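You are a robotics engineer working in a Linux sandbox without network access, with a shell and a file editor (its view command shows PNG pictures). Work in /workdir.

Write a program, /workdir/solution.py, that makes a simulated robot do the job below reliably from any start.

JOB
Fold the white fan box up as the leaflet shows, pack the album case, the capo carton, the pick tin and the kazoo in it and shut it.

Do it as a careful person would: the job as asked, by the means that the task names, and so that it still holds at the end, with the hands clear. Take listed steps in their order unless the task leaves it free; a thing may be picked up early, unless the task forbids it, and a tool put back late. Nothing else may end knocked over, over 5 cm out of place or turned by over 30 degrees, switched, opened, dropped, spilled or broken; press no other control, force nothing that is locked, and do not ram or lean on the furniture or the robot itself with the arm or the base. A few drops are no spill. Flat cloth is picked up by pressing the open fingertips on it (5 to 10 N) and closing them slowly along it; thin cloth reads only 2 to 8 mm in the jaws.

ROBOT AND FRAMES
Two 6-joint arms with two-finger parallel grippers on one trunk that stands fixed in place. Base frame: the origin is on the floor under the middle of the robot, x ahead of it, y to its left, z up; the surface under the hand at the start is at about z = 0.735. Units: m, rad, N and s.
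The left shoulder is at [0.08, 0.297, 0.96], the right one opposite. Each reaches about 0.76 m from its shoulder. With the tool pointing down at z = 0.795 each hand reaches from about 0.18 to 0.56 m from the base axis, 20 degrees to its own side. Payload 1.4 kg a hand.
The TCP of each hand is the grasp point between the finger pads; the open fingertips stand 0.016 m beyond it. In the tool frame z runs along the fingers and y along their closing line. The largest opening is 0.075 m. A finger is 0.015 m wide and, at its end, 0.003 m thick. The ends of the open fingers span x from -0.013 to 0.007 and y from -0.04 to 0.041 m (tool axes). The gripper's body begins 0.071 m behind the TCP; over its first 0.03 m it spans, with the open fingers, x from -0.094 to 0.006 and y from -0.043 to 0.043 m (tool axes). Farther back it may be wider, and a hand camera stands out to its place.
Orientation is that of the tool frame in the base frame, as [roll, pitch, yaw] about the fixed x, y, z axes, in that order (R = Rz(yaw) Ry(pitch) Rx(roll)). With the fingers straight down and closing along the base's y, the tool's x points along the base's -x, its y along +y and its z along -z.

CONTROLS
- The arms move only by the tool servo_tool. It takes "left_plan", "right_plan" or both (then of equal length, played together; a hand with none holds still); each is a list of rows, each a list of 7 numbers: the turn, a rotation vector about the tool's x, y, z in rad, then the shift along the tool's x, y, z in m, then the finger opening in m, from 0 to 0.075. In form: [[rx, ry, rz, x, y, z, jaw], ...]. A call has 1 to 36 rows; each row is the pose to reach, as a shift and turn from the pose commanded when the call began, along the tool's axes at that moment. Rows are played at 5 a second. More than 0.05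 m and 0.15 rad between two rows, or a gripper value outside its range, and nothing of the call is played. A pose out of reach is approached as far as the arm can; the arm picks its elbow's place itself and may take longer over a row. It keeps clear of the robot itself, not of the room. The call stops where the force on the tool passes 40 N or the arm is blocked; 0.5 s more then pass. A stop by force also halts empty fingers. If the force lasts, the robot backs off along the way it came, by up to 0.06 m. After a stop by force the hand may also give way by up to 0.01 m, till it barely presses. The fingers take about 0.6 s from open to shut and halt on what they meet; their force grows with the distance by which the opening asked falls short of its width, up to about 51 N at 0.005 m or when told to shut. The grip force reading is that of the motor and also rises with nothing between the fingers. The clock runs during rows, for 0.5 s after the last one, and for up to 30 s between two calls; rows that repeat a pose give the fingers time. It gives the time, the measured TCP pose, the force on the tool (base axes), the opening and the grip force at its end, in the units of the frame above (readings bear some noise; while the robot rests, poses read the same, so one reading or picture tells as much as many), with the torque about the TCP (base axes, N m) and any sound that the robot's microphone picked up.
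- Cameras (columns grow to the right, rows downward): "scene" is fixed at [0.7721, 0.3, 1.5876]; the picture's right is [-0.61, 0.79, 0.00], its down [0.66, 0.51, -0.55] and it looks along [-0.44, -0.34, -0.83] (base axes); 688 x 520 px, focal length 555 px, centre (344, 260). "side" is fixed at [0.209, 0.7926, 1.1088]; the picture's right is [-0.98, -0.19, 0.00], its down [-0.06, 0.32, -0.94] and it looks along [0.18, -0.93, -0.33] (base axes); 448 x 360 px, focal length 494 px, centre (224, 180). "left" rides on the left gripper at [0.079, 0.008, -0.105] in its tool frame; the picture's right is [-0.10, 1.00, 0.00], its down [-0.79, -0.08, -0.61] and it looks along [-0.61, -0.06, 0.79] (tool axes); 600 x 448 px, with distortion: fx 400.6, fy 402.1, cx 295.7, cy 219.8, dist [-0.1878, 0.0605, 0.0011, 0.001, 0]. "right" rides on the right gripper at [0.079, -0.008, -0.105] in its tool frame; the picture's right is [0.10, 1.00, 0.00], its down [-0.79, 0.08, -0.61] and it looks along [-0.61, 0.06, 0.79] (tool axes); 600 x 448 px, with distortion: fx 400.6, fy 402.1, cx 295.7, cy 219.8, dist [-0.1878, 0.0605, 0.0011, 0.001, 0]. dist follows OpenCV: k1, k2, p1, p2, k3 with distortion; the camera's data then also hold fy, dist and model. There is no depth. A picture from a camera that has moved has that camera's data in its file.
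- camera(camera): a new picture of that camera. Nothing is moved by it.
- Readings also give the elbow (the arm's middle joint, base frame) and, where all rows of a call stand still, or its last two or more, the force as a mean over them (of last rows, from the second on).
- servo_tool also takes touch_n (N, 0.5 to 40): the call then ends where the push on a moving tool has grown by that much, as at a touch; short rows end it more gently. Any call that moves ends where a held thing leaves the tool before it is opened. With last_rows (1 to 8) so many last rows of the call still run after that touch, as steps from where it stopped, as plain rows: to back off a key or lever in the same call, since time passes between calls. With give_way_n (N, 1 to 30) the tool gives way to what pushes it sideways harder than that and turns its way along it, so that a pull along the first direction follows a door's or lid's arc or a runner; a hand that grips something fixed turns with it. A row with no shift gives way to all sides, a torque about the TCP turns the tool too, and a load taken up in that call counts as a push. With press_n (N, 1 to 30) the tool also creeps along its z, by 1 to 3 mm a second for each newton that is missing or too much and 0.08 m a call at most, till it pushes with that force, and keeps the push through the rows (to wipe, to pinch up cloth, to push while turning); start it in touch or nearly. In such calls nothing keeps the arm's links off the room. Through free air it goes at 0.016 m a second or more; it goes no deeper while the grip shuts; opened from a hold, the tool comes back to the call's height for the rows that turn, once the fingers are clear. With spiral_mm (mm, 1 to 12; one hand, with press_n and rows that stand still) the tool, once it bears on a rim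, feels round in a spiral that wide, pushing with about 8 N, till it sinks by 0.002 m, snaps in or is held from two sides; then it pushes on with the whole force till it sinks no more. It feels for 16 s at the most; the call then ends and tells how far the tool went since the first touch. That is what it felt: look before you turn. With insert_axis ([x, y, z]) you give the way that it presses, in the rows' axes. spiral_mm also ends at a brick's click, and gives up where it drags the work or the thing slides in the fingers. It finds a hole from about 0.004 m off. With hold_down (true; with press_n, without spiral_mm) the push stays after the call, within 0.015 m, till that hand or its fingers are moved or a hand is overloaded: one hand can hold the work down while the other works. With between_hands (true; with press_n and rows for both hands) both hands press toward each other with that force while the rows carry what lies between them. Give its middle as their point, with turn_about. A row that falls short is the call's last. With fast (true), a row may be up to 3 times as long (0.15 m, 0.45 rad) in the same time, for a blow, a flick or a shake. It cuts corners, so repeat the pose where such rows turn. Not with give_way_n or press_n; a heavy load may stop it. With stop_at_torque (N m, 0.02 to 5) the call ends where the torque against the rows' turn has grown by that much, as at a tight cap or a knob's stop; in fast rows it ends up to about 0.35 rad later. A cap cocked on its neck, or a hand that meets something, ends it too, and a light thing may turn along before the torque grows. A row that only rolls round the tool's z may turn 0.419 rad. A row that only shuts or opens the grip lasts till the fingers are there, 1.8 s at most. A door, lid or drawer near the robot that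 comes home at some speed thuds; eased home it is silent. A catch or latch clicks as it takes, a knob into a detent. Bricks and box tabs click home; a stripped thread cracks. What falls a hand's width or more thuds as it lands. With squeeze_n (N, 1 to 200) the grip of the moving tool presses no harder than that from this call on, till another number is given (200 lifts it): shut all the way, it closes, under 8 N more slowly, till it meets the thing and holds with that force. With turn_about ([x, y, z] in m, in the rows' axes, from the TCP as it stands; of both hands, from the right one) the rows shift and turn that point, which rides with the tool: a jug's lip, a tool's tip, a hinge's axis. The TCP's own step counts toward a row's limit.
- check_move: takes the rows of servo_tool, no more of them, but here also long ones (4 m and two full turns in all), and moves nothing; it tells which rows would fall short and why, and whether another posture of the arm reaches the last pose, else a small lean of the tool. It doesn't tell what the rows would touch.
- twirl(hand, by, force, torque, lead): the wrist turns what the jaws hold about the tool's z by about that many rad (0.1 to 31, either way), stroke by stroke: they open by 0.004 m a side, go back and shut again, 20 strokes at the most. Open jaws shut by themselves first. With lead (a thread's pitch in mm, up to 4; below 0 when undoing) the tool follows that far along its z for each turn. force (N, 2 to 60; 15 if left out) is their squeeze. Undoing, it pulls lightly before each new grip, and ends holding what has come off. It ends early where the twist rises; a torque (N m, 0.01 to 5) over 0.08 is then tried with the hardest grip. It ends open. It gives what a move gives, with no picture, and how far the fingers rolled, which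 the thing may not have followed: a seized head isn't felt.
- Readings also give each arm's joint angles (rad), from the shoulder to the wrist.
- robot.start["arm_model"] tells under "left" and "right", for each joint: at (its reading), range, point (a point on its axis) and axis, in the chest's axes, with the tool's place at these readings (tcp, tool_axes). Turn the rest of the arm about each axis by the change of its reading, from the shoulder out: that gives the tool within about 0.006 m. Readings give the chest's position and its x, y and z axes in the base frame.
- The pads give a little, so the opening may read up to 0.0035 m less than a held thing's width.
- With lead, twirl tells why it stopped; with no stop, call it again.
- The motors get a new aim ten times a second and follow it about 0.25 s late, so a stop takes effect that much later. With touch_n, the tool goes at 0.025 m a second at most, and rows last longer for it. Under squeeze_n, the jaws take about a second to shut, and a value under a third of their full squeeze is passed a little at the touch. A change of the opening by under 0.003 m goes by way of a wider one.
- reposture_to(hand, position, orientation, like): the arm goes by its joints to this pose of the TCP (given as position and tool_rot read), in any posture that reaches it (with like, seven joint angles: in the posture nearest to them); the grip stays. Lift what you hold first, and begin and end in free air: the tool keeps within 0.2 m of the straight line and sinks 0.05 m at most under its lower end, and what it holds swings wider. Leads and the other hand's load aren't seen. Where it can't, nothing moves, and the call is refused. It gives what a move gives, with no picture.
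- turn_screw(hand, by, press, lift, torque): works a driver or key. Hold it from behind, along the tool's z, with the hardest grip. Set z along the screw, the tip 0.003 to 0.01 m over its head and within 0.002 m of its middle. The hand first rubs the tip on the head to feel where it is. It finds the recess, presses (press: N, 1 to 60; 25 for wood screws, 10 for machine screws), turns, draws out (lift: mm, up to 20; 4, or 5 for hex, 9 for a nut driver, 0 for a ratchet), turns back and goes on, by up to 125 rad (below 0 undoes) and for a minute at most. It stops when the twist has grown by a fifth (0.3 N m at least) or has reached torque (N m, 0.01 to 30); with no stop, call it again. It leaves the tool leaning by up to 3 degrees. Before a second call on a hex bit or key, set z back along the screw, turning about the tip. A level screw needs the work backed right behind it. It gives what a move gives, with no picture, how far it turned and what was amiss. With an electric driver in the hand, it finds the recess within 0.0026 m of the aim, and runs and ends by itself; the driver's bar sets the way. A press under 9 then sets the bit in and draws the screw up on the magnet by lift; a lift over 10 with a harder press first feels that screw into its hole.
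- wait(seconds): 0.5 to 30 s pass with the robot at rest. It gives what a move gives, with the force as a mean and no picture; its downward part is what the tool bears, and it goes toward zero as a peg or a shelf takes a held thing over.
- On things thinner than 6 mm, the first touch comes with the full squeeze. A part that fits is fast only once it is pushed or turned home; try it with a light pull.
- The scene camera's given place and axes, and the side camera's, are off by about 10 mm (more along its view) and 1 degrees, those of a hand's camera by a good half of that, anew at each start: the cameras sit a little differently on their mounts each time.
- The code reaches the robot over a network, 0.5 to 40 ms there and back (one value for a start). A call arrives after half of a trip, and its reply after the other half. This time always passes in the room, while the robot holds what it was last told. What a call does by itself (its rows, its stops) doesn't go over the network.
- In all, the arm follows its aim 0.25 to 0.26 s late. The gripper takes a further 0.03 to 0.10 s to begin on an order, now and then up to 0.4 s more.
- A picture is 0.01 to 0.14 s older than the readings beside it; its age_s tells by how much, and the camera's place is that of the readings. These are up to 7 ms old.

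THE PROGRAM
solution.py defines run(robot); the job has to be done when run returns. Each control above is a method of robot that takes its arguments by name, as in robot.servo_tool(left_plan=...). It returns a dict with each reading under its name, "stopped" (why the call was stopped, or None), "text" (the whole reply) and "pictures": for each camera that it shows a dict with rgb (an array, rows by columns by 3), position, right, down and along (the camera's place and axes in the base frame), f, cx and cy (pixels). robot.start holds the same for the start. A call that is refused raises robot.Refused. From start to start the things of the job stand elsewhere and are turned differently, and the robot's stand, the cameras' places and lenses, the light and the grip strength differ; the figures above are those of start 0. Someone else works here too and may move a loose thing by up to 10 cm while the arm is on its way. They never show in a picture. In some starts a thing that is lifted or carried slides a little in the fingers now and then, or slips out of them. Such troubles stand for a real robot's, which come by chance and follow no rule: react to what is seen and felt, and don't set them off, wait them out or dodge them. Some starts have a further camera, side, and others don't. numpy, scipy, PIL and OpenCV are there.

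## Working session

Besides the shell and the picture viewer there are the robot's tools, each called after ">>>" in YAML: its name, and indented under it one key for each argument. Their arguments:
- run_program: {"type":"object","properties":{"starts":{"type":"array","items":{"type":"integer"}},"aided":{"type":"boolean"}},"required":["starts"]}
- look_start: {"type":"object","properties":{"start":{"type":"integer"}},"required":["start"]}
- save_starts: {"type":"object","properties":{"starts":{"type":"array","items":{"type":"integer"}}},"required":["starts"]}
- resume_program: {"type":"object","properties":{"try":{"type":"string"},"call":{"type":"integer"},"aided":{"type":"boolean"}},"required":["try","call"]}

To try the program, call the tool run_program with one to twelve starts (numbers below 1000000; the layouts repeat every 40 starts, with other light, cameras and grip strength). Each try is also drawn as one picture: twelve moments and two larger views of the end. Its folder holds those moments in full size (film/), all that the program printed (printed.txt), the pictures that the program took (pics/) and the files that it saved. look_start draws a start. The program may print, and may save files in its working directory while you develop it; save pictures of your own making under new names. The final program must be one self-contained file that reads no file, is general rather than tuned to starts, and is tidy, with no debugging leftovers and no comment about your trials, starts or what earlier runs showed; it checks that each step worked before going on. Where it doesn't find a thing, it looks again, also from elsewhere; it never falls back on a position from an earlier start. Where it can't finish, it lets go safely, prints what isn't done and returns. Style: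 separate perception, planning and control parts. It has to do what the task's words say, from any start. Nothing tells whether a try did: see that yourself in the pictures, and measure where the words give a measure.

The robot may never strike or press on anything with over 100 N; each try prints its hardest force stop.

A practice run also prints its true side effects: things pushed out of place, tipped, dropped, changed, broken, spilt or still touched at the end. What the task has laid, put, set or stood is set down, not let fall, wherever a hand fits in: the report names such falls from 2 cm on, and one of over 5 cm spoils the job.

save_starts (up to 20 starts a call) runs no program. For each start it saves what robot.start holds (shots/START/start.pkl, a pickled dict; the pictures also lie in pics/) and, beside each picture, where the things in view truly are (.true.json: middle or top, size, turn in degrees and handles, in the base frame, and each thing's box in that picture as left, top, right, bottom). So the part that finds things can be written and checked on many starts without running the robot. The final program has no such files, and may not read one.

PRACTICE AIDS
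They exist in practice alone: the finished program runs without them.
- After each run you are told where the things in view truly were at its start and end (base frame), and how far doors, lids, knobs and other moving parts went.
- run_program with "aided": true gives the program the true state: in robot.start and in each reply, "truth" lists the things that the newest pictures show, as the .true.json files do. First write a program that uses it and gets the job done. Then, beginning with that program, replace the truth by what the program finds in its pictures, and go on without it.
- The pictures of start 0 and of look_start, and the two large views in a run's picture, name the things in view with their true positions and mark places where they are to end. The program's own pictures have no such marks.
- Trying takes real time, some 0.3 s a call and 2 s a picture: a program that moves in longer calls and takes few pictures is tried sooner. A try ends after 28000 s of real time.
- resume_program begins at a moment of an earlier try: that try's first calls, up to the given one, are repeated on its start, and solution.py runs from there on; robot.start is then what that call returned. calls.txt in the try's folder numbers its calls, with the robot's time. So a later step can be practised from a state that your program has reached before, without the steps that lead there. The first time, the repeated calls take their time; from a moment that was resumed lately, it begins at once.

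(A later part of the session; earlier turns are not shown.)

```bash
cd /workdir; for s in 12 18; do echo == $s; sed -n '/^near wing/,$p' runs/102_start$s/trace.txt | cut -c1-160; done; echo == 35;  sed -n '/^near wing/,/^far wing/p' runs/102_start35/trace.txt | cut -c1-160; echo == 21; sed -n '/^near front ear/,$p' runs/102_start21/trace.txt | cut -c1-160
```

```text
== 12
near wing @233 t573
   Lifter-r(f-1 l0)
 [247] sc+r box [ 377 -198   -1] e[  4.6 -10.4  -2.2] nw=10/13
 [253] sc+r box [ 378 -197   -1] e[  4.6 -10.3  -2. ] nw=25/27
 [259] sc+r box [ 380 -196    0] e[ 5.  -9.9 -2.3] T=0/0 BW=24/25 nw=36/38
   Tilter-l(f-1 l18) Presser-r(y29 15 25)
 [269] sc+l box [ 380 -197    0] e[  5.  -11.2  -2.4] T=24/24 BW=0/-0
  [271] ['tilt_tray:265'] stopped in row 16 (left hand): the arm was blocked (hand on something outside); the commanded pose is now the measured one
 [277] sc+r box [ 380 -197   -1] e[ 4.  -9.9 -2.5] T=32/32
   Bender-r(f-1 l0)
 [291] sc+r box [ 377 -198   -1] e[  4.3 -11.5  -2.5] T=0/0 BW=29/29 nw=65/67
 [294] sc+r box [ 376 -198    0] e[  3.4 -12.   -2.3] nbe=88/84
   Tilter-l(f-1 l18) Presser-r(y29 15 25)
 [301] sc+l box [ 377 -197    0] e[  3.9 -10.9  -2.4] T=26/27 BW=0/-0
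  [303] ['tilt_tray:265'] stopped in row 16 (left hand): the arm was blocked (hand on something outside); the commanded pose is now the measured one
 [309] sc+r box [ 377 -196   -1] e[  4.9 -10.4  -2.6] T=34/34
   Overfolder-r(f-1 l0)
 [350] sc+r box [ 377 -200    1] e[  3.5 -11.6  -2.5] fbe=94/89 nbe=84/84
impatient
end @ 356
== 18
near wing @227 t550
   Lifter-r(f-1 l10)
 [239] sc+r box [ 487 -106  -24] e[-2.7  6.1  0.4] nw=9/10
 [245] sc+r box [ 487 -106  -23] e[-2.5  7.1  0.6] nw=24/25
 [251] sc+r box [ 486 -105  -23] e[-2.2  6.4  0.7] nw=35/36
   Bender-r(f-1 l0)
 [261] sc+r box [ 484 -104  -23] e[-3.2  6.   0.8] T=34/33 nw=66/67
   Overfolder-r(f-1 l20)
  [266] ['overfold:94'] stopped in row 30 (right hand): the held thing left the tool; the commanded pose is now the measured one
 [272] sc+r box [493 -99 -17] e[-2.8  6.7  0.6] nw=78/78
impatient
end @ 320
== 35
near wing @227 t558
  carry to [ 395. -145.   10.]
 [230] r LOST box [ 447 -132    1] e[0.5 5.6 1.3] 
 [237] sc+r box [ 397 -140   10] e[1.1 5.  0.5] nbe=87/84
   Lifter-r(f-1 l0)
 [248] sc+r box [ 400 -138   11] e[-0.1  4.9  1.1] nw=12/15
 [254] sc+r box [ 400 -138   11] e[-0.3  5.5  1.5] nw=24/26
 [260] sc+r box [ 401 -137   13] e[-0.6  5.2  1.5] nw=36/38
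   Bender-r(f-1 l0)
 [268] sc+r box [ 401 -137   12] e[-1.   4.6  1.3] nw=65/66
   Overfolder-r(f-1 l-10)
 [277] sc+r box [ 402 -136   13] e[-0.4  5.   1.3] nw=92/77
far wing @277 t674
== 21
near front ear @132 t360
  carry to [470. -45. -20.]
 [139] r LOST box [477 -51  19] e[22.1 54.5 30.8] 
 [141] sc+r box [ 460 -108  -12] e[ 5.4 -2.5 -0. ] 
   Sweeper-l(y-135 23 -23) Presser-r(y1 5 20)
 [152] l+r box [ 460 -106  -12] e[ 5.1 -0.9 -0.8] nfe=74/67
front wall @152 t411
   Scooper-l(f-1 l10) WallHolder-r(f-1 l33)
 [165] l+r box [ 450 -109  -13] e[ 5.3  1.  -0.7] NS=67/74
   Scooper-l(f-1 l18) WallHolder-r(f-1 l33)
 [182] l+r box [ 446 -113  -14] e[ 5.  1. -0.] nfe=76/67
impatient
end @ 191
```

```bash
cd /workdir; python dev/lc.py 102_start12 309 326 | cut -c1-230 | sed 's/L tip[^R]*R /R /'; echo; python dev/lc.py 102_start18 262 285 | cut -c1-230| sed 's/L tip[^R]*R /R /'; echo;  python dev/lc.py 102_start35 269 277 | cut -c1-230| sed 's/L tip[^R]*R /R /'; echo;  python dev/lc.py 102_start17 270 300 | grep overf| cut -c1-230| sed 's/L tip[^R]*R /R /'
```

```text
310 overfold:87 t748  R tip[  -2. -271.  131.] aim[  -1. -270.  133.] F[-1.  1. -0.] w2.1 g0 | [ 373. -186.    2.] e [  5. -10.  -3.]  
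311 overfold:87 t752  R tip[  -2. -272.  131.] aim[  -1. -270.  133.] F[ 0.  0. -0.] w2.1 g0 | [ 373. -186.    2.] e [  5. -10.  -3.]  
312 overfold:87 t753  R tip[  -1. -271.  131.] aim[  -1. -270.  133.] F[-0. -1.  1.] w2.1 g0 | [ 373. -186.    2.] e [  5. -10.  -3.]  
313 overfold:87 t755  R tip[ -81. -221.   69.] aim[ -79. -221.   70.] F[ 2. -1. -0.] w75.0 g0 | [ 373. -186.    2.] e [  5. -10.  -3.]  
315 overfold:90 t760  R tip[ -75. -217.    2.] aim[ -65. -221.    3.] F[ 0.  3. 22.] w36.5 g1 | [ 373. -186.    2.] e [  5. -11.  -2.] nw=88 
316 overfold:91 t761  R tip[ -73. -217.    2.] aim[ -65. -221.    3.] F[ 1.  1. 25.] w33.2 g13 | [ 373. -186.    2.] e [  5. -11.  -2.] nw=95 
317 overfold:96 t764  R tip[ -81. -221.   68.] aim[ -79. -221.   70.] F[ 0.  0. -1.] w74.5 g0 | [ 373. -187.    2.] e [  5. -10.  -2.] nw=67 
318 check_panel:23 t766  | [ 373. -187.    2.] e [  5. -10.  -2.]  
321 overfold:90 t772  R tip[ -79. -216.    2.] aim[ -65. -221.    3.] F[-2.  1. 23.] w44.5 g2 | [ 373. -187.    2.] e [  4. -10.  -2.] nw=77 
322 overfold:91 t773  R tip[ -73. -217.    2.] aim[ -65. -221.    3.] F[-1.  3. 23.] w31.4 g7 | [ 373. -187.    2.] e [  4. -10.  -2.] nw=95 
323 overfold:96 t776  R tip[ -82. -220.   69.] aim[ -79. -221.   70.] F[ 0.  1. -1.] w74.5 g0 | [ 374. -188.    2.] e [  3. -10.  -2.] nw=67 T=32 
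324 check_panel:23 t778  | [ 374. -188.    2.] e [  3. -10.  -2.]  

262 overfold:87 t635  R tip[ -81. -215.   72.] aim[ -79. -214.   72.] F[ 0.  0. -0.] w74.9 g0 | [ 487. -110.  -24.] e [-3.  6.  1.]  
264 overfold:90 t639  R tip[ -74. -220.    4.] aim[ -65. -214.    5.] F[-1. -2. 26.] w42.3 g0 | [ 487. -110.  -24.] e [-3.  6.  1.] nw=84 L=0 
265 overfold:91 t640  R tip[ -71. -220.    4.] aim[ -65. -214.    5.] F[-1. -1. 23.] w35.3 g8 | [ 487. -110.  -24.] e [-3.  6.  1.] nw=94 
266 overfold:94 t647  R tip[ -84. -219.   15.] aim[ -56. -214.    7.] F[-1. -0.  1.] w15.4 g1 | [ 490. -110.  -24.] e [-6.  6.  1.] nw=98 stopped in row 30 (right hand): the held thing left the tool; the commanded pose is now the 
267 overfold:94 t648  R tip[ -68. -220.    6.] aim[ -56. -214.    7.] F[-2.  1. 18.] w14.7 g0 | [ 490. -108.  -20.] e [-6.  4. -3.]  
268 overfold:95 t655  L tip[-394.  369.  248.] aim[-391.  370.  249.] F[-0.  0. -0.] w2.1 g0 | [ 490. -108.  -20.] e [-6.  4. -3.]  
269 overfold:96 t658  R tip[ -65. -214.   71.] aim[ -75. -214.   72.] F[ 0. -0. -1.] w74.9 g0 | [ 496. -105.  -18.] e [-12.   1.  -5.] nw=78 
270 check_panel:23 t660  | [ 496. -105.  -18.] e [-12.   1.  -5.]  
273 overfold:87 t662  R tip[ -92. -215.   72.] aim[-103. -214.   72.] F[-0. -1.  1.] w74.9 g0 | [ 496. -105.  -18.] e [-3.  7.  1.]  
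274 overfold:87 t664  R tip[ -80. -215.   70.] aim[ -79. -214.   72.] F[-2.  1.  0.] w74.9 g0 | [ 496. -105.  -18.] e [-3.  7.  1.]  
276 overfold:90 t668  R tip[ -72. -219.    4.] aim[ -65. -214.    5.] F[-1. -1. 22.] w39.2 g0 | [ 496. -105.  -18.] e [-3.  6.  1.] nw=88 
277 overfold:91 t669  R tip[ -72. -219.    4.] aim[ -65. -214.    5.] F[ 1. -0. 22.] w35.0 g9 | [ 496. -105.  -18.] e [-3.  6.  1.] nw=95 
278 overfold:96 t673  R tip[ -82. -215.   71.] aim[ -79. -214.   72.] F[ 1.  0. -1.] w74.9 g0 | [ 496. -105.  -18.] e [-3.  6.  1.] nw=78 
279 check_panel:23 t675  | [ 496. -105.  -18.] e [-3.  6.  1.]  
282 overfold:90 t680  R tip[ -76. -219.    5.] aim[ -65. -214.    5.] F[-1. -0. 25.] w45.1 g0 | [ 496. -105.  -18.] e [-3.  7.  1.]  
283 overfold:91 t681  R tip[ -72. -219.    4.] aim[ -65. -214.    5.] F[-1. -1. 22.] w33.3 g13 | [ 496. -105.  -18.] e [-3.  7.  1.] nw=97 
284 overfold:96 t685  R tip[ -82. -215.   71.] aim[ -79. -214.   72.] F[-0.  0. -1.] w74.9 g0 | [ 496. -105.  -18.] e [-3.  7.  1.] nw=78 
285 check_panel:23 t687  | [ 496. -105.  -18.] e [-3.  7.  1.]  

269 overfold:87 t651  R tip[ -79. -228.   71.] aim[ -79. -228.   71.] F[-2. -0. -1.] w75.1 g0 | [ 402. -142.   11.] e [-1.  5.  1.]  
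271 overfold:90 t655  R tip[ -73. -224.    3.] aim[ -65. -228.    4.] F[-1.  3. 23.] w36.5 g12 | [ 401. -142.   11.] e [0. 4. 1.] nw=96 
272 overfold:94 t662  R tip[ -69. -224.    7.] aim[ -58. -228.    6.] F[ 1.  2. 16.] w17.3 g3 | [ 402. -141.   12.] e [-1.  4.  0.] nw=131 
273 overfold:95 t669  | [ 402. -141.   12.] e [-1.  4.  0.]  
274 overfold:96 t672  R tip[ -78. -228.   71.] aim[ -78. -228.   71.] F[2. 1. 0.] w74.7 g0 | [ 403. -141.   12.] e [-2.  4.  0.] nw=77 
275 check_panel:23 t674  | [ 403. -141.   12.] e [-2.  4.  0.]  
```

```bash
cd /workdir; python dev/lc.py 102_start21 132 191 | cut -c1-250
```

```text
133 fold_ear:120 t370  L tip[114. 715. 248.] aim[114. 714. 249.] F[ 1. -1.  0.] w2.0 g0 R tip[135.  54.  77.] aim[135.  54.  75.] F[ 1. -0. -1.] w2.0 g0 | [ 392. -320.   19.] e [ 0. -3. -0.]  
134 fold_ear:120 t373  R tip[ -2. -40.  95.] aim[  0. -39.  95.] F[ 1. -1. -0.] w2.0 g0 | [ 392. -320.   19.] e [ 0. -3. -0.]  
136 fold_ear:120 t375  R tip[ -6. -38.   2.] aim[  0. -39.   2.] F[-0. -1. 14.] w2.0 g0 | [ 392. -320.   19.] e [ 0. -3. -0.]  
137 fold_ear:120 t381  R tip[162. 192.   2.] aim[163. 199.   2.] F[-3. -4. 11.] w2.0 g0 | [ 455. -106.  -12.] e [ -63. -217.   31.]  
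138 fold_ear:120 t383  L tip[-55. 484. 248.] aim[-54. 484. 249.] F[ 2. -0.  0.] w2.0 g0 R tip[ -1. -42.  95.] aim[  0. -39.  95.] F[-1. -0. -2.] w2.0 g0 | [ 455. -105.  -12.] e [22. 54. 31.]  
142 fold_ear:121 t387  L tip[-291.  447.  248.] aim[-290.  447.  249.] F[ 1.  1. -0.] w2.0 g0 R tip[   0. -147.   95.] aim[   3. -147.   96.] F[ 2.  2. -0.] w2.0 g0 | [ 455. -105.  -12.] e [ 5. -2. -0.]  
143 fold_ear:121 t394  L tip[-118.  121.   82.] aim[-116.  120.   84.] F[-0. -0.  0.] w2.0 g0 | [ 455. -105.  -12.] e [ 5. -2. -0.]  
146 fold_ear:126 t396  L tip[-127.  119.   60.] aim[-124.  118.   62.] F[-0.  1.  1.] w2.0 g0 R tip[  -5. -153.    1.] aim[   3. -147.    3.] F[-0. -1. 16.] w1.7 g0 | [ 455. -105.  -12.] e [ 4. -2.  0.]  
147 fold_ear:127 t400  L tip[-64.  82.  42.] aim[-69.  53.  47.] F[-1.  8.  2.] w2.0 g1 R tip[  -4. -153.    1.] aim[   3. -147.    3.] F[-0. -1. 15.] w1.7 g0 | [ 455. -106.  -12.] e [ 4. -1.  0.] NS=75 nfe=114 BW=3 
148 fold_ear:128 t408  | [ 455. -106.  -11.] e [ 4. -1. -1.]  
149 fold_ear:129 t409  L tip[-65.  99. 104.] aim[-66.  97. 106.] F[ 0. -1. -2.] w2.0 g0 | [ 455. -105.  -11.] e [ 4. -2. -1.] NS=68 nfe=67 BW=-0 
150 fold_ear:132 t411  R tip[   2. -150.   95.] aim[   3. -147.   96.] F[ 1. -0. -1.] w2.0 g0 | [ 455. -105.  -11.] e [ 4. -2. -1.]  
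153 raise_front_wall:146 t416  L tip[-66.  96. 105.] aim[-68.  95. 105.] F[ 0. -1. -1.] w2.0 g0 R tip[-113.  -36.   91.] aim[-112.  -35.   92.] F[1. 0. 0.] w45.2 g0 | [ 455. -105.  -11.] e [ 5. -1. -1.]  
154 raise_front_wall:146 t421  L tip[ 17. 209.  73.] aim[ 19. 209.  77.] F[-3. -0.  0.] w2.0 g0 | [ 455. -105.  -11.] e [ 5. -1. -1.]  
157 hold_near_wall:141 t424  L tip[ 21. 206.  78.] aim[ 23. 206.  82.] F[-3. -1.  0.] w2.0 g0 R tip[-99. -35.  21.] aim[-99. -35.  20.] F[-2. -1.  2.] w2.0 g54 | [ 454. -103.  -11.] e [ 5. -2. -0.]  
158 raise_front_wall:151 t426  R tip[-87. -36.  70.] aim[-86. -35.  72.] F[-1. -1. -1.] w2.0 g55 | [ 458. -102.  -11.] e [ 1. -3. -0.] NS=72 BW=-13 T=13 
159 raise_front_wall:152 t427  L tip[ 18. 184.   8.] aim[ 19. 187.   7.] F[ 2.  2. -1.] w1.7 g0 R tip[-88. -38.  69.] aim[-86. -35.  72.] F[-1. -1.  0.] w2.0 g54 | [ 456. -104.  -12.] e [ 3. -1.  0.]  
160 raise_front_wall:153 t429  L tip[ 13. 165.  21.] aim[ 19. 184.  16.] F[ 0.  0. -0.] w2.0 g0 R tip[-111.  -45.   19.] aim[-98. -35.  21.] F[-7. -8. 27.] w2.0 g54 | [ 441. -113.  -12.] e [18.  8.  0.] NS=75 BW=0 T=0 
161 raise_front_wall:155 t436  L tip[12. 71. 88.] aim[16. 85. 84.] F[-2.  0. -0.] w2.0 g0 R tip[-97. -36.  19.] aim[-86. -27.  21.] F[-6. -5. 23.] w2.0 g54 | [ 442. -111.  -12.] e [ 4. -1. -1.]  
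162 raise_front_wall:157 t438  L tip[ 18. 188.  79.] aim[ 19. 187.  82.] F[ 1. -0. -2.] w2.0 g0 R tip[-99. -37.  19.] aim[-87. -28.  21.] F[-5. -5. 24.] w2.0 g54 | [ 443. -111.  -12.] e [ 5. -0. -0.]  
163 raise_front_wall:158 t441  L tip[ 18. 188.  80.] aim[ 19. 187.  82.] F[-1. -1. -0.] w2.0 g0 R tip[-129.  -34.   88.] aim[-127.  -35.   87.] F[ 1. -0. -0.] w45.2 g0 | [ 445. -110.  -12.] e [ 3. -2. -0.]  
166 raise_front_wall:146 t443  L tip[ 16. 186.  80.] aim[ 16. 185.  82.] F[-0. -1. -0.] w2.0 g0 R tip[-114.  -35.   93.] aim[-112.  -35.   92.] F[-2. -1. -1.] w45.2 g0 | [ 445. -110.  -12.] e [ 5.  1. -1.]  
167 raise_front_wall:146 t445  L tip[ 20. 210.  77.] aim[ 21. 210.  78.] F[ 2. -0. -1.] w2.0 g0 | [ 445. -110.  -12.] e [ 5.  1. -1.]  
170 hold_near_wall:141 t448  L tip[ 20. 209.  77.] aim[ 22. 209.  78.] F[ 2.  0. -0.] w2.0 g0 R tip[-99. -35.  21.] aim[-99. -35.  20.] F[-1.  1. -1.] w2.0 g56 | [ 446. -109.  -12.] e [ 4.  0. -1.] NS=68 
171 raise_front_wall:151 t449  R tip[-87. -37.  70.] aim[-86. -35.  72.] F[ 1.  0. -1.] w2.0 g55 | [ 450. -110.  -13.] e [1. 1. 0.] NS=71 BW=-14 T=14 
172 raise_front_wall:152 t451  L tip[ 20. 183.   9.] aim[ 21. 188.   8.] F[-0.  1. -0.] w1.7 g0 R tip[-88. -39.  70.] aim[-86. -35.  72.] F[-1. -1. -1.] w2.0 g55 | [ 449. -112.  -13.] e [2. 3. 0.]  
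173 raise_front_wall:153 t453  L tip[ 16. 165.  22.] aim[ 21. 184.  17.] F[ 1. -1. -0.] w2.0 g0 R tip[-109.  -44.   19.] aim[-98. -35.  21.] F[-8. -6. 29.] w2.0 g55 | [ 435. -117.  -14.] e [15.  8.  1.] NS=74 BW=0 T=0 
174 raise_front_wall:155 t460  L tip[10. 71. 89.] aim[16. 86. 85.] F[-2.  1.  0.] w2.0 g0 R tip[-97. -36.  20.] aim[-87. -28.  21.] F[-6. -6. 24.] w2.0 g55 | [ 437. -116.  -14.] e [2. 2. 1.]  
175 raise_front_wall:157 t462  L tip[ 20. 188.  79.] aim[ 21. 188.  83.] F[-0. -1. -1.] w2.0 g0 R tip[-99. -37.  20.] aim[-89. -30.  21.] F[-6. -5. 24.] w2.0 g55 | [ 437. -115.  -14.] e [4. 2. 1.]  
176 raise_front_wall:158 t465  R tip[-127.  -34.   88.] aim[-128.  -35.   87.] F[ 0.  1. -2.] w45.2 g0 | [ 441. -114.  -14.] e [0. 1. 1.] NS=72 
179 raise_front_wall:146 t467  L tip[ 14. 188.  79.] aim[ 14. 187.  83.] F[ 1. -0. -0.] w2.0 g0 R tip[-113.  -35.   92.] aim[-112.  -35.   92.] F[-1.  0.  0.] w45.2 g0 | [ 441. -114.  -14.] e [ 5.  1. -0.]  
180 raise_front_wall:146 t468  L tip[ 21. 211.  76.] aim[ 21. 210.  78.] F[-4. -1.  0.] w2.0 g0 | [ 441. -114.  -14.] e [ 5.  1. -0.]  
183 hold_near_wall:141 t471  L tip[ 22. 210.  77.] aim[ 22. 209.  79.] F[-2. -1.  0.] w2.0 g0 R tip[-99. -35.  20.] aim[-99. -35.  20.] F[ 0.  1. -1.] w2.0 g55 | [ 442. -111.  -14.] e [ 4. -2. -0.] NS=67 
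184 raise_front_wall:151 t473  R tip[-87. -36.  70.] aim[-86. -35.  72.] F[-1. -0. -2.] w2.0 g55 | [ 447. -112.  -14.] e [-0. -1. -0.] NS=70 BW=-13 T=13 
185 raise_front_wall:152 t474  L tip[ 19. 183.   8.] aim[ 21. 188.   8.] F[ 1.  1. -1.] w2.0 g0 | [ 445. -113.  -14.] e [ 1. -0. -0.]  
186 raise_front_wall:153 t476  L tip[ 14. 165.  20.] aim[ 21. 184.  17.] F[ 2.  0. -2.] w2.0 g0 R tip[-110.  -45.   18.] aim[-98. -35.  20.] F[-7. -7. 28.] w2.0 g55 | [ 429. -121.  -15.] e [17.  8.  1.] NS=73 BW=0 T=0 
187 raise_front_wall:155 t483  L tip[12. 70. 89.] aim[16. 86. 85.] F[-3.  0. -0.] w2.0 g0 R tip[-97. -36.  19.] aim[-87. -26.  20.] F[-6. -5. 24.] w2.0 g55 | [ 431. -120.  -15.] e [ 3. -0.  0.]  
188 raise_front_wall:157 t486  L tip[ 18. 189.  77.] aim[ 21. 188.  83.] F[ 0.  1. -1.] w2.0 g0 R tip[-99. -37.  19.] aim[-89. -28.  20.] F[-5. -6. 22.] w2.0 g55 | [ 431. -120.  -15.] e [5. 1. 0.]  
189 raise_front_wall:158 t488  L tip[ 19. 189.  81.] aim[ 21. 188.  83.] F[ 0. -1. -1.] w2.0 g0 R tip[-131.  -36.   86.] aim[-129.  -35.   87.] F[ 0. -1. -1.] w45.2 g0 | [ 433. -119.  -15.] e [ 3. -0.  0.]  
```

```bash
cd /workdir && wc -l src/*.py && cat solution.py
```

```text
   156 src/a_geometry.py
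   149 src/b_arm.py
   115 src/c_box.py
    37 src/d_goods.py
   486 src/e_vision.py
   123 src/f_room.py
   118 src/g_goods.py
   130 src/g_tracker.py
   111 src/h_ways.py
   692 src/i_styles.py
   334 src/j_planner.py
   165 src/k_control.py
   266 src/l_worker.py
   312 src/m_fold.py
   189 src/n_pack.py
    63 src/o_job.py
  3446 total
import sys; sys.path.insert(0,'/workdir/dev'); import harness
def run(robot): harness.launch(robot, patience=3, calls=900)
```

```bash
cd /workdir && cat src/m_fold.py
```

```text
from l_worker import *
# ======================================================================================================================
# Skills: folding
# ======================================================================================================================

STANDING = {"far wall": 70, "near wall": 66, "far wing": 85, "near wing": 85, "flap": 56}
LEAST_TILT = 22


class BoxFolder(Worker):
    def angle(self, name):
        return self.tracker.folds[name]

    def check_panel(self, folder):
        """Looks at what a folding move has done. A tilted tray may have tipped back, and its lid up against the hand."""
        tilt = self.angle("base")
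        if tilt < 5:
            self.look(folder.hand)
            return
        self.doubt_tilt(0, 0.5)
        for name in WINGS:
            self.tracker.belief.loosen(name, 2 * (self.angle(name) > 60))
        self.rig.wait(1.5)
        if self.look("scene", folder.hand) and self.angle("back wall") > 5:
            self.foresee({"base": (0, 0.3), "back wall": (tilt, 6)}, {"base": (tilt, 4), "back wall": (0, 0.3)})
            self.do((folder, [raised(folder.hover(), 95, stride=15), Way(rows=6)]))
            self.look("scene", folder.hand)

    def lift(self, task, name):
        """Raises a flat or nearly flat panel by some degrees."""
        lifter, = self.get_ready(task)
        angle = self.angle(name)
        self.foresee({name: (angle + 11, 4)}, {name: (angle, 2)}, {name: (angle + 24, 5)}, shift=5)
        if not (self.lift_flat(lifter) if angle < 5 else self.lift_further(lifter, angle)):
            self.foresee({name: (angle, 2)})
        self.do((lifter, lifter.let_go()), squeeze=FULL_SQUEEZE)
        self.check_panel(lifter)
        if self.angle(name) < angle + 4:
            self.failed.append(lifter)

    def land_beside_edge(self, lifter):
        """Sets the outer finger down until it stands close outside a flat panel. Returns where it stands."""
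        wanted = aim = lifter.reach + lifter.GAP
        for _ in range(3):
            self.do((lifter, lifter.land(aim)), squeeze=FULL_SQUEEZE)
            x = self.felt(lifter, lifter.outer(lifter.opening))[0]
            if abs(x - wanted) < 2:
                break
            aim += 0.8 * (wanted - x)
        return x

    def lift_flat(self, lifter):
        """Tells whether the fingers got a grip."""
        self.do((lifter, lifter.close_gap(self.land_beside_edge(lifter))), squeeze=lifter.SQUEEZE)
        width = self.rig.width(lifter.hand)
        self.do((lifter, lifter.take_flat_edge(self.felt(lifter, lifter.outer(width))[0], width)))
        if not self.await_grip(lifter, 7) or self.rig.width(lifter.hand) < lifter.reach:
            return False
        width = self.rig.width(lifter.hand)
        lifter = lifter.moved(self.felt(lifter, lifter.outer(width))[0] - lifter.reach)
        self.do((lifter, lifter.first_swing(width) + [Way(rows=12)]))
        return True

    def lift_further(self, lifter, angle):
        """Tells whether the fingers got a grip."""
        squeeze, press, pull = lifter.loads(angle)
        self.do((lifter, lifter.take_raised_edge(angle, press, pull)), squeeze=squeeze)
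        if not self.await_grip(lifter, 3) and self.rig.width(lifter.hand) < 25:
            return False
        self.do((lifter, lifter.further_swing(angle) + [Way(rows=12)]))
        return True

    def bend(self, task, name):
        """Bends a raised panel over so far that it stays up."""
        bender, = self.get_ready(task)
        angle, is_wall = self.angle(name), "wall" in name
        self.foresee({name: (77 if is_wall else 65, 6)}, {name: (angle, 3)}, {name: (52, 7)})
        self.do((bender, bender.take_raised_edge(angle, 11, 1) + bender.stand_up(angle)), squeeze=8)
        self.do((bender, bender.pinch()), squeeze=30)
        self.await_grip(bender, 15)
        self.do((bender, bender.bend()), squeeze=40)
        self.rig.wait(10 if is_wall else 2)
        self.do((bender, bender.let_go()), squeeze=FULL_SQUEEZE)
        self.check_panel(bender)

    def overfold(self, task, name):
        folder, = self.get_ready(task)
        angle = self.angle(name)
        self.foresee({name: (91, 6)}, {name: (angle, 3)}, {name: (112, 8)})
        self.do((folder, folder.close_in()), squeeze=9)
        if self.await_grip(folder, 6) and self.rig.width(folder.hand) > 35:
            width = self.rig.arms[folder.hand].jaw = self.rig.width(folder.hand)
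            folder = folder.moved(self.felt(folder, folder.outer(width))[0] - 1.5)
            self.do((folder, folder.fold_over(1.5 - width)), squeeze=FULL_SQUEEZE)
            self.rig.wait(6)
        self.do((folder, folder.let_go()), squeeze=FULL_SQUEEZE)
        self.check_panel(folder)

    def stand_panel_up(self, name):
        """One move toward a standing side wall, wing or flap. Tells whether it stands."""
        tasks = self.planner.stages[name]
        phase = int(np.searchsorted((30, 55)[:len(tasks) - 1], self.angle(name)))
        if not self.is_off_the_table(name):
            self.make_room(name, tasks[phase:])
        if self.is_off_the_table(name):
            self.tilt_tray(name, self.planner.tilting_again)
            return False
        (self.lift, self.bend, self.overfold)[phase](tasks[phase], name)
        return self.angle(name) > STANDING[name]

    def check_wings(self, _):
        """Folds the wings once more if the work on the flap has bent them back."""
        return all(self.angle(name) > STANDING[name] - 2 or self.stand_panel_up(name) for name in WINGS)

    def is_off_the_table(self, name):
        """Whether a panel belongs to the lid while the tray isn't tilted enough to let the lid lie flat."""
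        return "lid" in lineage(name) and self.angle("base") < LEAST_TILT

    def fold_ear(self, name):
        self.make_room(name, self.planner.stages[name])
        sweeper, holder = self.get_ready(self.planner.stages[name][0])
        angle, wall = self.angle(name), PANELS[name].parent
        lean = self.angle(wall)
        behind = sweeper.get_behind(angle, lean)
        self.foresee({name: (sweeper.rest, 6), wall: (lean - 2, 5)}, *({name: (a, 9)} for a in (angle, 30, 57, 105)))
        self.do((holder, holder.press()), (sweeper, behind[:1]))
        self.do((sweeper, behind + sweeper.sweep(angle, lean)))
        self.rig.wait(7)
        self.do((sweeper, sweeper.let_go(lean)))
        if name == "far front ear":
            self.do((sweeper, sweeper.right_wall(lean)))
        self.do((holder, holder.let_go()))
        self.look(sweeper.hand, holder.hand)
        if self.angle(name) < 74:
            self.failed.append(sweeper)
        return self.angle(name) > sweeper.least

    def hold_near_wall(self, holder):
        """Returns the holder for the wall as it stands, and its pose in the box frame."""
        holder = holder.for_folds(self.tracker.folds)
        self.pinch(holder)
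        return holder, inverse(self.tracker.box) @ self.rig.aimed(holder.hand).tool

    def raise_front_wall(self, stage):
        self.make_room(stage, self.planner.stages[stage])
        scooper, holder = self.get_ready(self.planner.stages[stage][0])
        holder, held = self.hold_near_wall(holder)
        grip = self.grip_on_box(holder)
        self.foresee({"front wall": (45, 7), "wall top": (2, 2), "inner wall": (2, 2)},
                     {"front wall": (0, 3)}, {"front wall": (22, 9)}, shift=6)
        self.do((holder, holder.roll(held)))
        self.do((scooper, scooper.reach_under()))
        self.do((holder, holder.press(held, 3, 6)), (scooper, [scooper.at_angle(18, rows=6)]))
        self.follow(holder, grip)
        self.do((scooper, scooper.raise_wall() + [Way(rows=15)]))
        self.follow(holder, grip)
        self.do((scooper, scooper.let_go()))
        self.do((holder, holder.let_go()))
        self.look(scooper.hand, holder.hand)
        return self.angle("front wall") > 25

    def crease_wall_top(self, stage):
        self.make_room(stage, self.planner.stages[stage])
        creaser, holder = self.get_ready(self.planner.stages[stage][0])
        holder, held = self.hold_near_wall(holder)
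        self.do((holder, holder.press(held, 3, 4)))
        if not self.look(creaser.hand):
            return False
        grip, angle = self.grip_on_box(holder), self.angle("front wall")
        self.foresee(*({"front wall": (12, 6), "wall top": (top, 8), "inner wall": (inner, 4 + inner / 4)}
                       for top, inner in ((62, 2), (5, 50), (20, 2))))
        self.do((creaser, creaser.press_flat(angle)))
        self.do((creaser, creaser.pinch()), squeeze=30)
        self.await_grip(creaser, 15)
        self.do((creaser, creaser.bend()), squeeze=40)
        self.rig.wait(8)
        self.follow(holder, grip)
        self.do((creaser, creaser.let_go()), squeeze=FULL_SQUEEZE)
        self.do((holder, holder.let_go()))
        self.look(creaser.hand, holder.hand)
        return self.angle("wall top") > 42

    def roll_inner_wall(self, tasks):
        roller, holder = self.get_ready(tasks[0])
        holder, held = self.hold_near_wall(holder)
        self.do((holder, holder.press(held, 3, 4)))
        if not self.look(roller.hand):
            return
        front, top, inner = (self.angle(name) for name in ("front wall", "wall top", "inner wall"))
        rolled = {"front wall": (91, 2), "wall top": (76, 5), "inner wall": (102, 5), "far wall": (87, 4), "near wall": (88, 2),
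                  "far front ear": (88, 2), "near front ear": (88, 2)}
        self.foresee(rolled, *({"front wall": (48, 9), "wall top": (55, 8), "inner wall": (inner, 12), "far wall": (77, 4),
                                "near wall": (77, 4), "far front ear": (80, 4), "near front ear": (80, 4)} for inner in (5, 30, 60)),
                     {"front wall": (12, 6), "wall top": (75, 12), "inner wall": (2, 4), "far wall": (73, 4), "near wall": (77, 4),
                      "far front ear": (80, 4), "near front ear": (80, 4)})
        self.do((roller, roller.get_behind(front, top, inner) + roller.raise_wall(front, 55, inner)))
        self.do((holder, holder.press(held, 93 - holder.angle, 5)))
        grip = self.grip_on_box(holder)
        self.do((roller, roller.raise_wall(55, 90, inner)))
        for force in (12, 14, 16, 18):
            self.follow(holder, grip)
            self.do((roller, roller.ease() + roller.press_in(force)))
            if self.felt(roller, roller.tip(-26))[1] < 40:
                self.do((roller, roller.descend()))
                self.follow(holder, grip)
                self.do((holder, [Way(pushes=[], rows=2), Way(jaw=14, rows=3)]))
                self.seat_tabs(roller)
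                break
        self.do((roller, roller.let_go()))
        self.do((holder, holder.for_folds({"near wall": 89}).let_go()))
        self.look(roller.hand, holder.hand)

    def seat_tabs(self, seater):
        """Nudges the inner wall on, a little farther each time, until its tabs drop into their slots."""
        self.do((seater, seater.close_in()))
        for opening in (11.3, 10.5, 9.7, 9, 8):
            if not self.rig.has_clicked:
                self.do((seater, seater.nudge(opening)))

    def reseat_tabs(self, tasks):
        seater, = self.get_ready(tasks[1])
        self.tracker.unsettle(6, 2)
        self.do((seater, seater.straddle()))
        self.seat_tabs(seater)
        self.do((seater, seater.let_go()))

    def press_tabs(self, tasks):
        presser, = self.get_ready(tasks[2])
        self.do((presser, presser.take(20)))
        if not self.rig.has_clicked:
            self.do((presser, presser.rock(25)))
        self.do((presser, presser.let_go()))

    def lock_front(self, stage):
        """Rolls the inner wall in and presses its tabs into their slots, which is heard."""
        tasks = self.planner.stages[stage]
        if not self.rig.has_clicked:
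            self.make_room(stage, tasks)
            (self.reseat_tabs if self.is_rolled() else self.roll_inner_wall)(tasks)
        if not self.rig.has_clicked and self.is_rolled():
            self.press_tabs(tasks)
        if self.rig.has_clicked:
            self.tracker.lock(LOCKED)
            self.doubts = ()
        return self.rig.has_clicked

    def is_rolled(self):
        return sum(map(self.angle, ("front wall", "wall top", "inner wall"))) > 245

    def tilt_tray(self, stage, tasks):
        """Holds the lid down and tilts the tray so far that it stays up."""
        self.make_room(stage, tasks)
        tilter, holder = self.get_ready(tasks[0])
        angle = self.angle("base") + self.angle("back wall")
        self.do((holder, holder.press()))
        if angle > 5:
            self.foresee({"base": (angle, 4), "back wall": (0, 0.3)}, shift=10)
            if not self.look("scene", tilter.hand):
                return
            angle = self.angle("base")
        self.foresee({"base": (36, 5), "back wall": (0, 0.3)}, {"base": (angle, 2)}, {"base": (18, 7)},
                     {"base": (0, 0.3), "back wall": (25, 9)}, shift=9)
        self.do((tilter, tilter.touch(angle)))
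        try:
            self.do((tilter, tilter.tilt(angle)))
        except Interrupted:
            if tilter.angle_at(self.felt(tilter, tilter.tip(-4))) < 70:
                raise
            self.do((holder, holder.press()[-1:]))
        self.rig.wait(10)
        self.do((tilter, tilter.let_go(tilter.angle_at(self.felt(tilter, tilter.tip(-4))))))
        self.do((holder, [holder.at(2), Way(shifted(holder.at(holder.height - 20).tool, -80 * Y))]))
        self.look("scene", holder.hand)

    def fold_back_wall(self, stage):
        is_creased = self.angle("base") + self.angle("back wall") > 14
        self.tilt_tray(stage, self.planner.tilting_again if is_creased else self.planner.stages[stage])
        return self.angle("base") > LEAST_TILT

    def set_tray_down(self, stage):
        if self.angle("base") < 5:
            return True
        self.make_room(stage, self.planner.stages[stage])
        leveller, = self.get_ready(self.planner.stages[stage][0])
        angle = self.angle("base")
        self.foresee({"base": (0, 0.3), "back wall": (angle, 5)}, {"base": (angle, 4), "back wall": (0, 0.3)}, shift=8)
        self.do((leveller, leveller.push_down(angle)))
        self.look("scene", leveller.hand)
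        return self.angle("base") < 5

    def shut_lid(self, stage):
        self.make_room(stage, self.planner.stages[stage])
        tucker, pusher = self.get_ready(self.planner.stages[stage][0])
        wall = self.angle("back wall")
        self.foresee({"back wall": (89, 2), "lid": (92, 2), "flap": (87, 2), "far wing": (90, 2), "near wing": (90, 2)},
                     *({"back wall": (back, 8), "lid": (lid, 10), "flap": (66, 8)} for back, lid in ((45, 5), (50, 45), (75, 75))))
        self.do((tucker, tucker.take(12)), (pusher, [pusher.hover(wall), pusher.behind(wall, 35, stride=20)]))
        self.check_holds(tucker)
        self.do((pusher, pusher.raise_lid(wall)), (tucker, tucker.press(12, 3.5)))
        self.check_holds(tucker, pusher)
        self.do((tucker, tucker.stand_back()))
        self.do((pusher, [pusher.lower(55)]))
        stages = [(v, 88, (-push, -0.2 * push), 55, (0.8 * push, -3.5 - 0.3 * push)) for v, push in ((84, 2), (76, 5), (68, 5.5))]
        stages += [(67, z, (-5.5, 0), lid, (4.5, -press)) for lid, z, press in ((61, 80, 7), (67, 72, 8), (73, 68, 10), (79, 68, 12))]
        for v, z, on_flap, lid, on_lid in stages:
            self.do((tucker, [tucker.before_flap(v, z, on_flap, rows=4)]), (pusher, [pusher.lower(lid, on_lid)]))
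            self.check_holds(tucker, pusher)
        self.do((tucker, tucker.withdraw()), (pusher, [pusher.lower(82, (0, -6))]))
        self.do((pusher, pusher.press_shut() + [Way(rows=12)]))
        self.do((pusher, [Way(pushes=[]), raised(pusher.press_shut()[0], 110)]))
        self.look("scene", pusher.hand)
        return self.angle("lid") > 85
```

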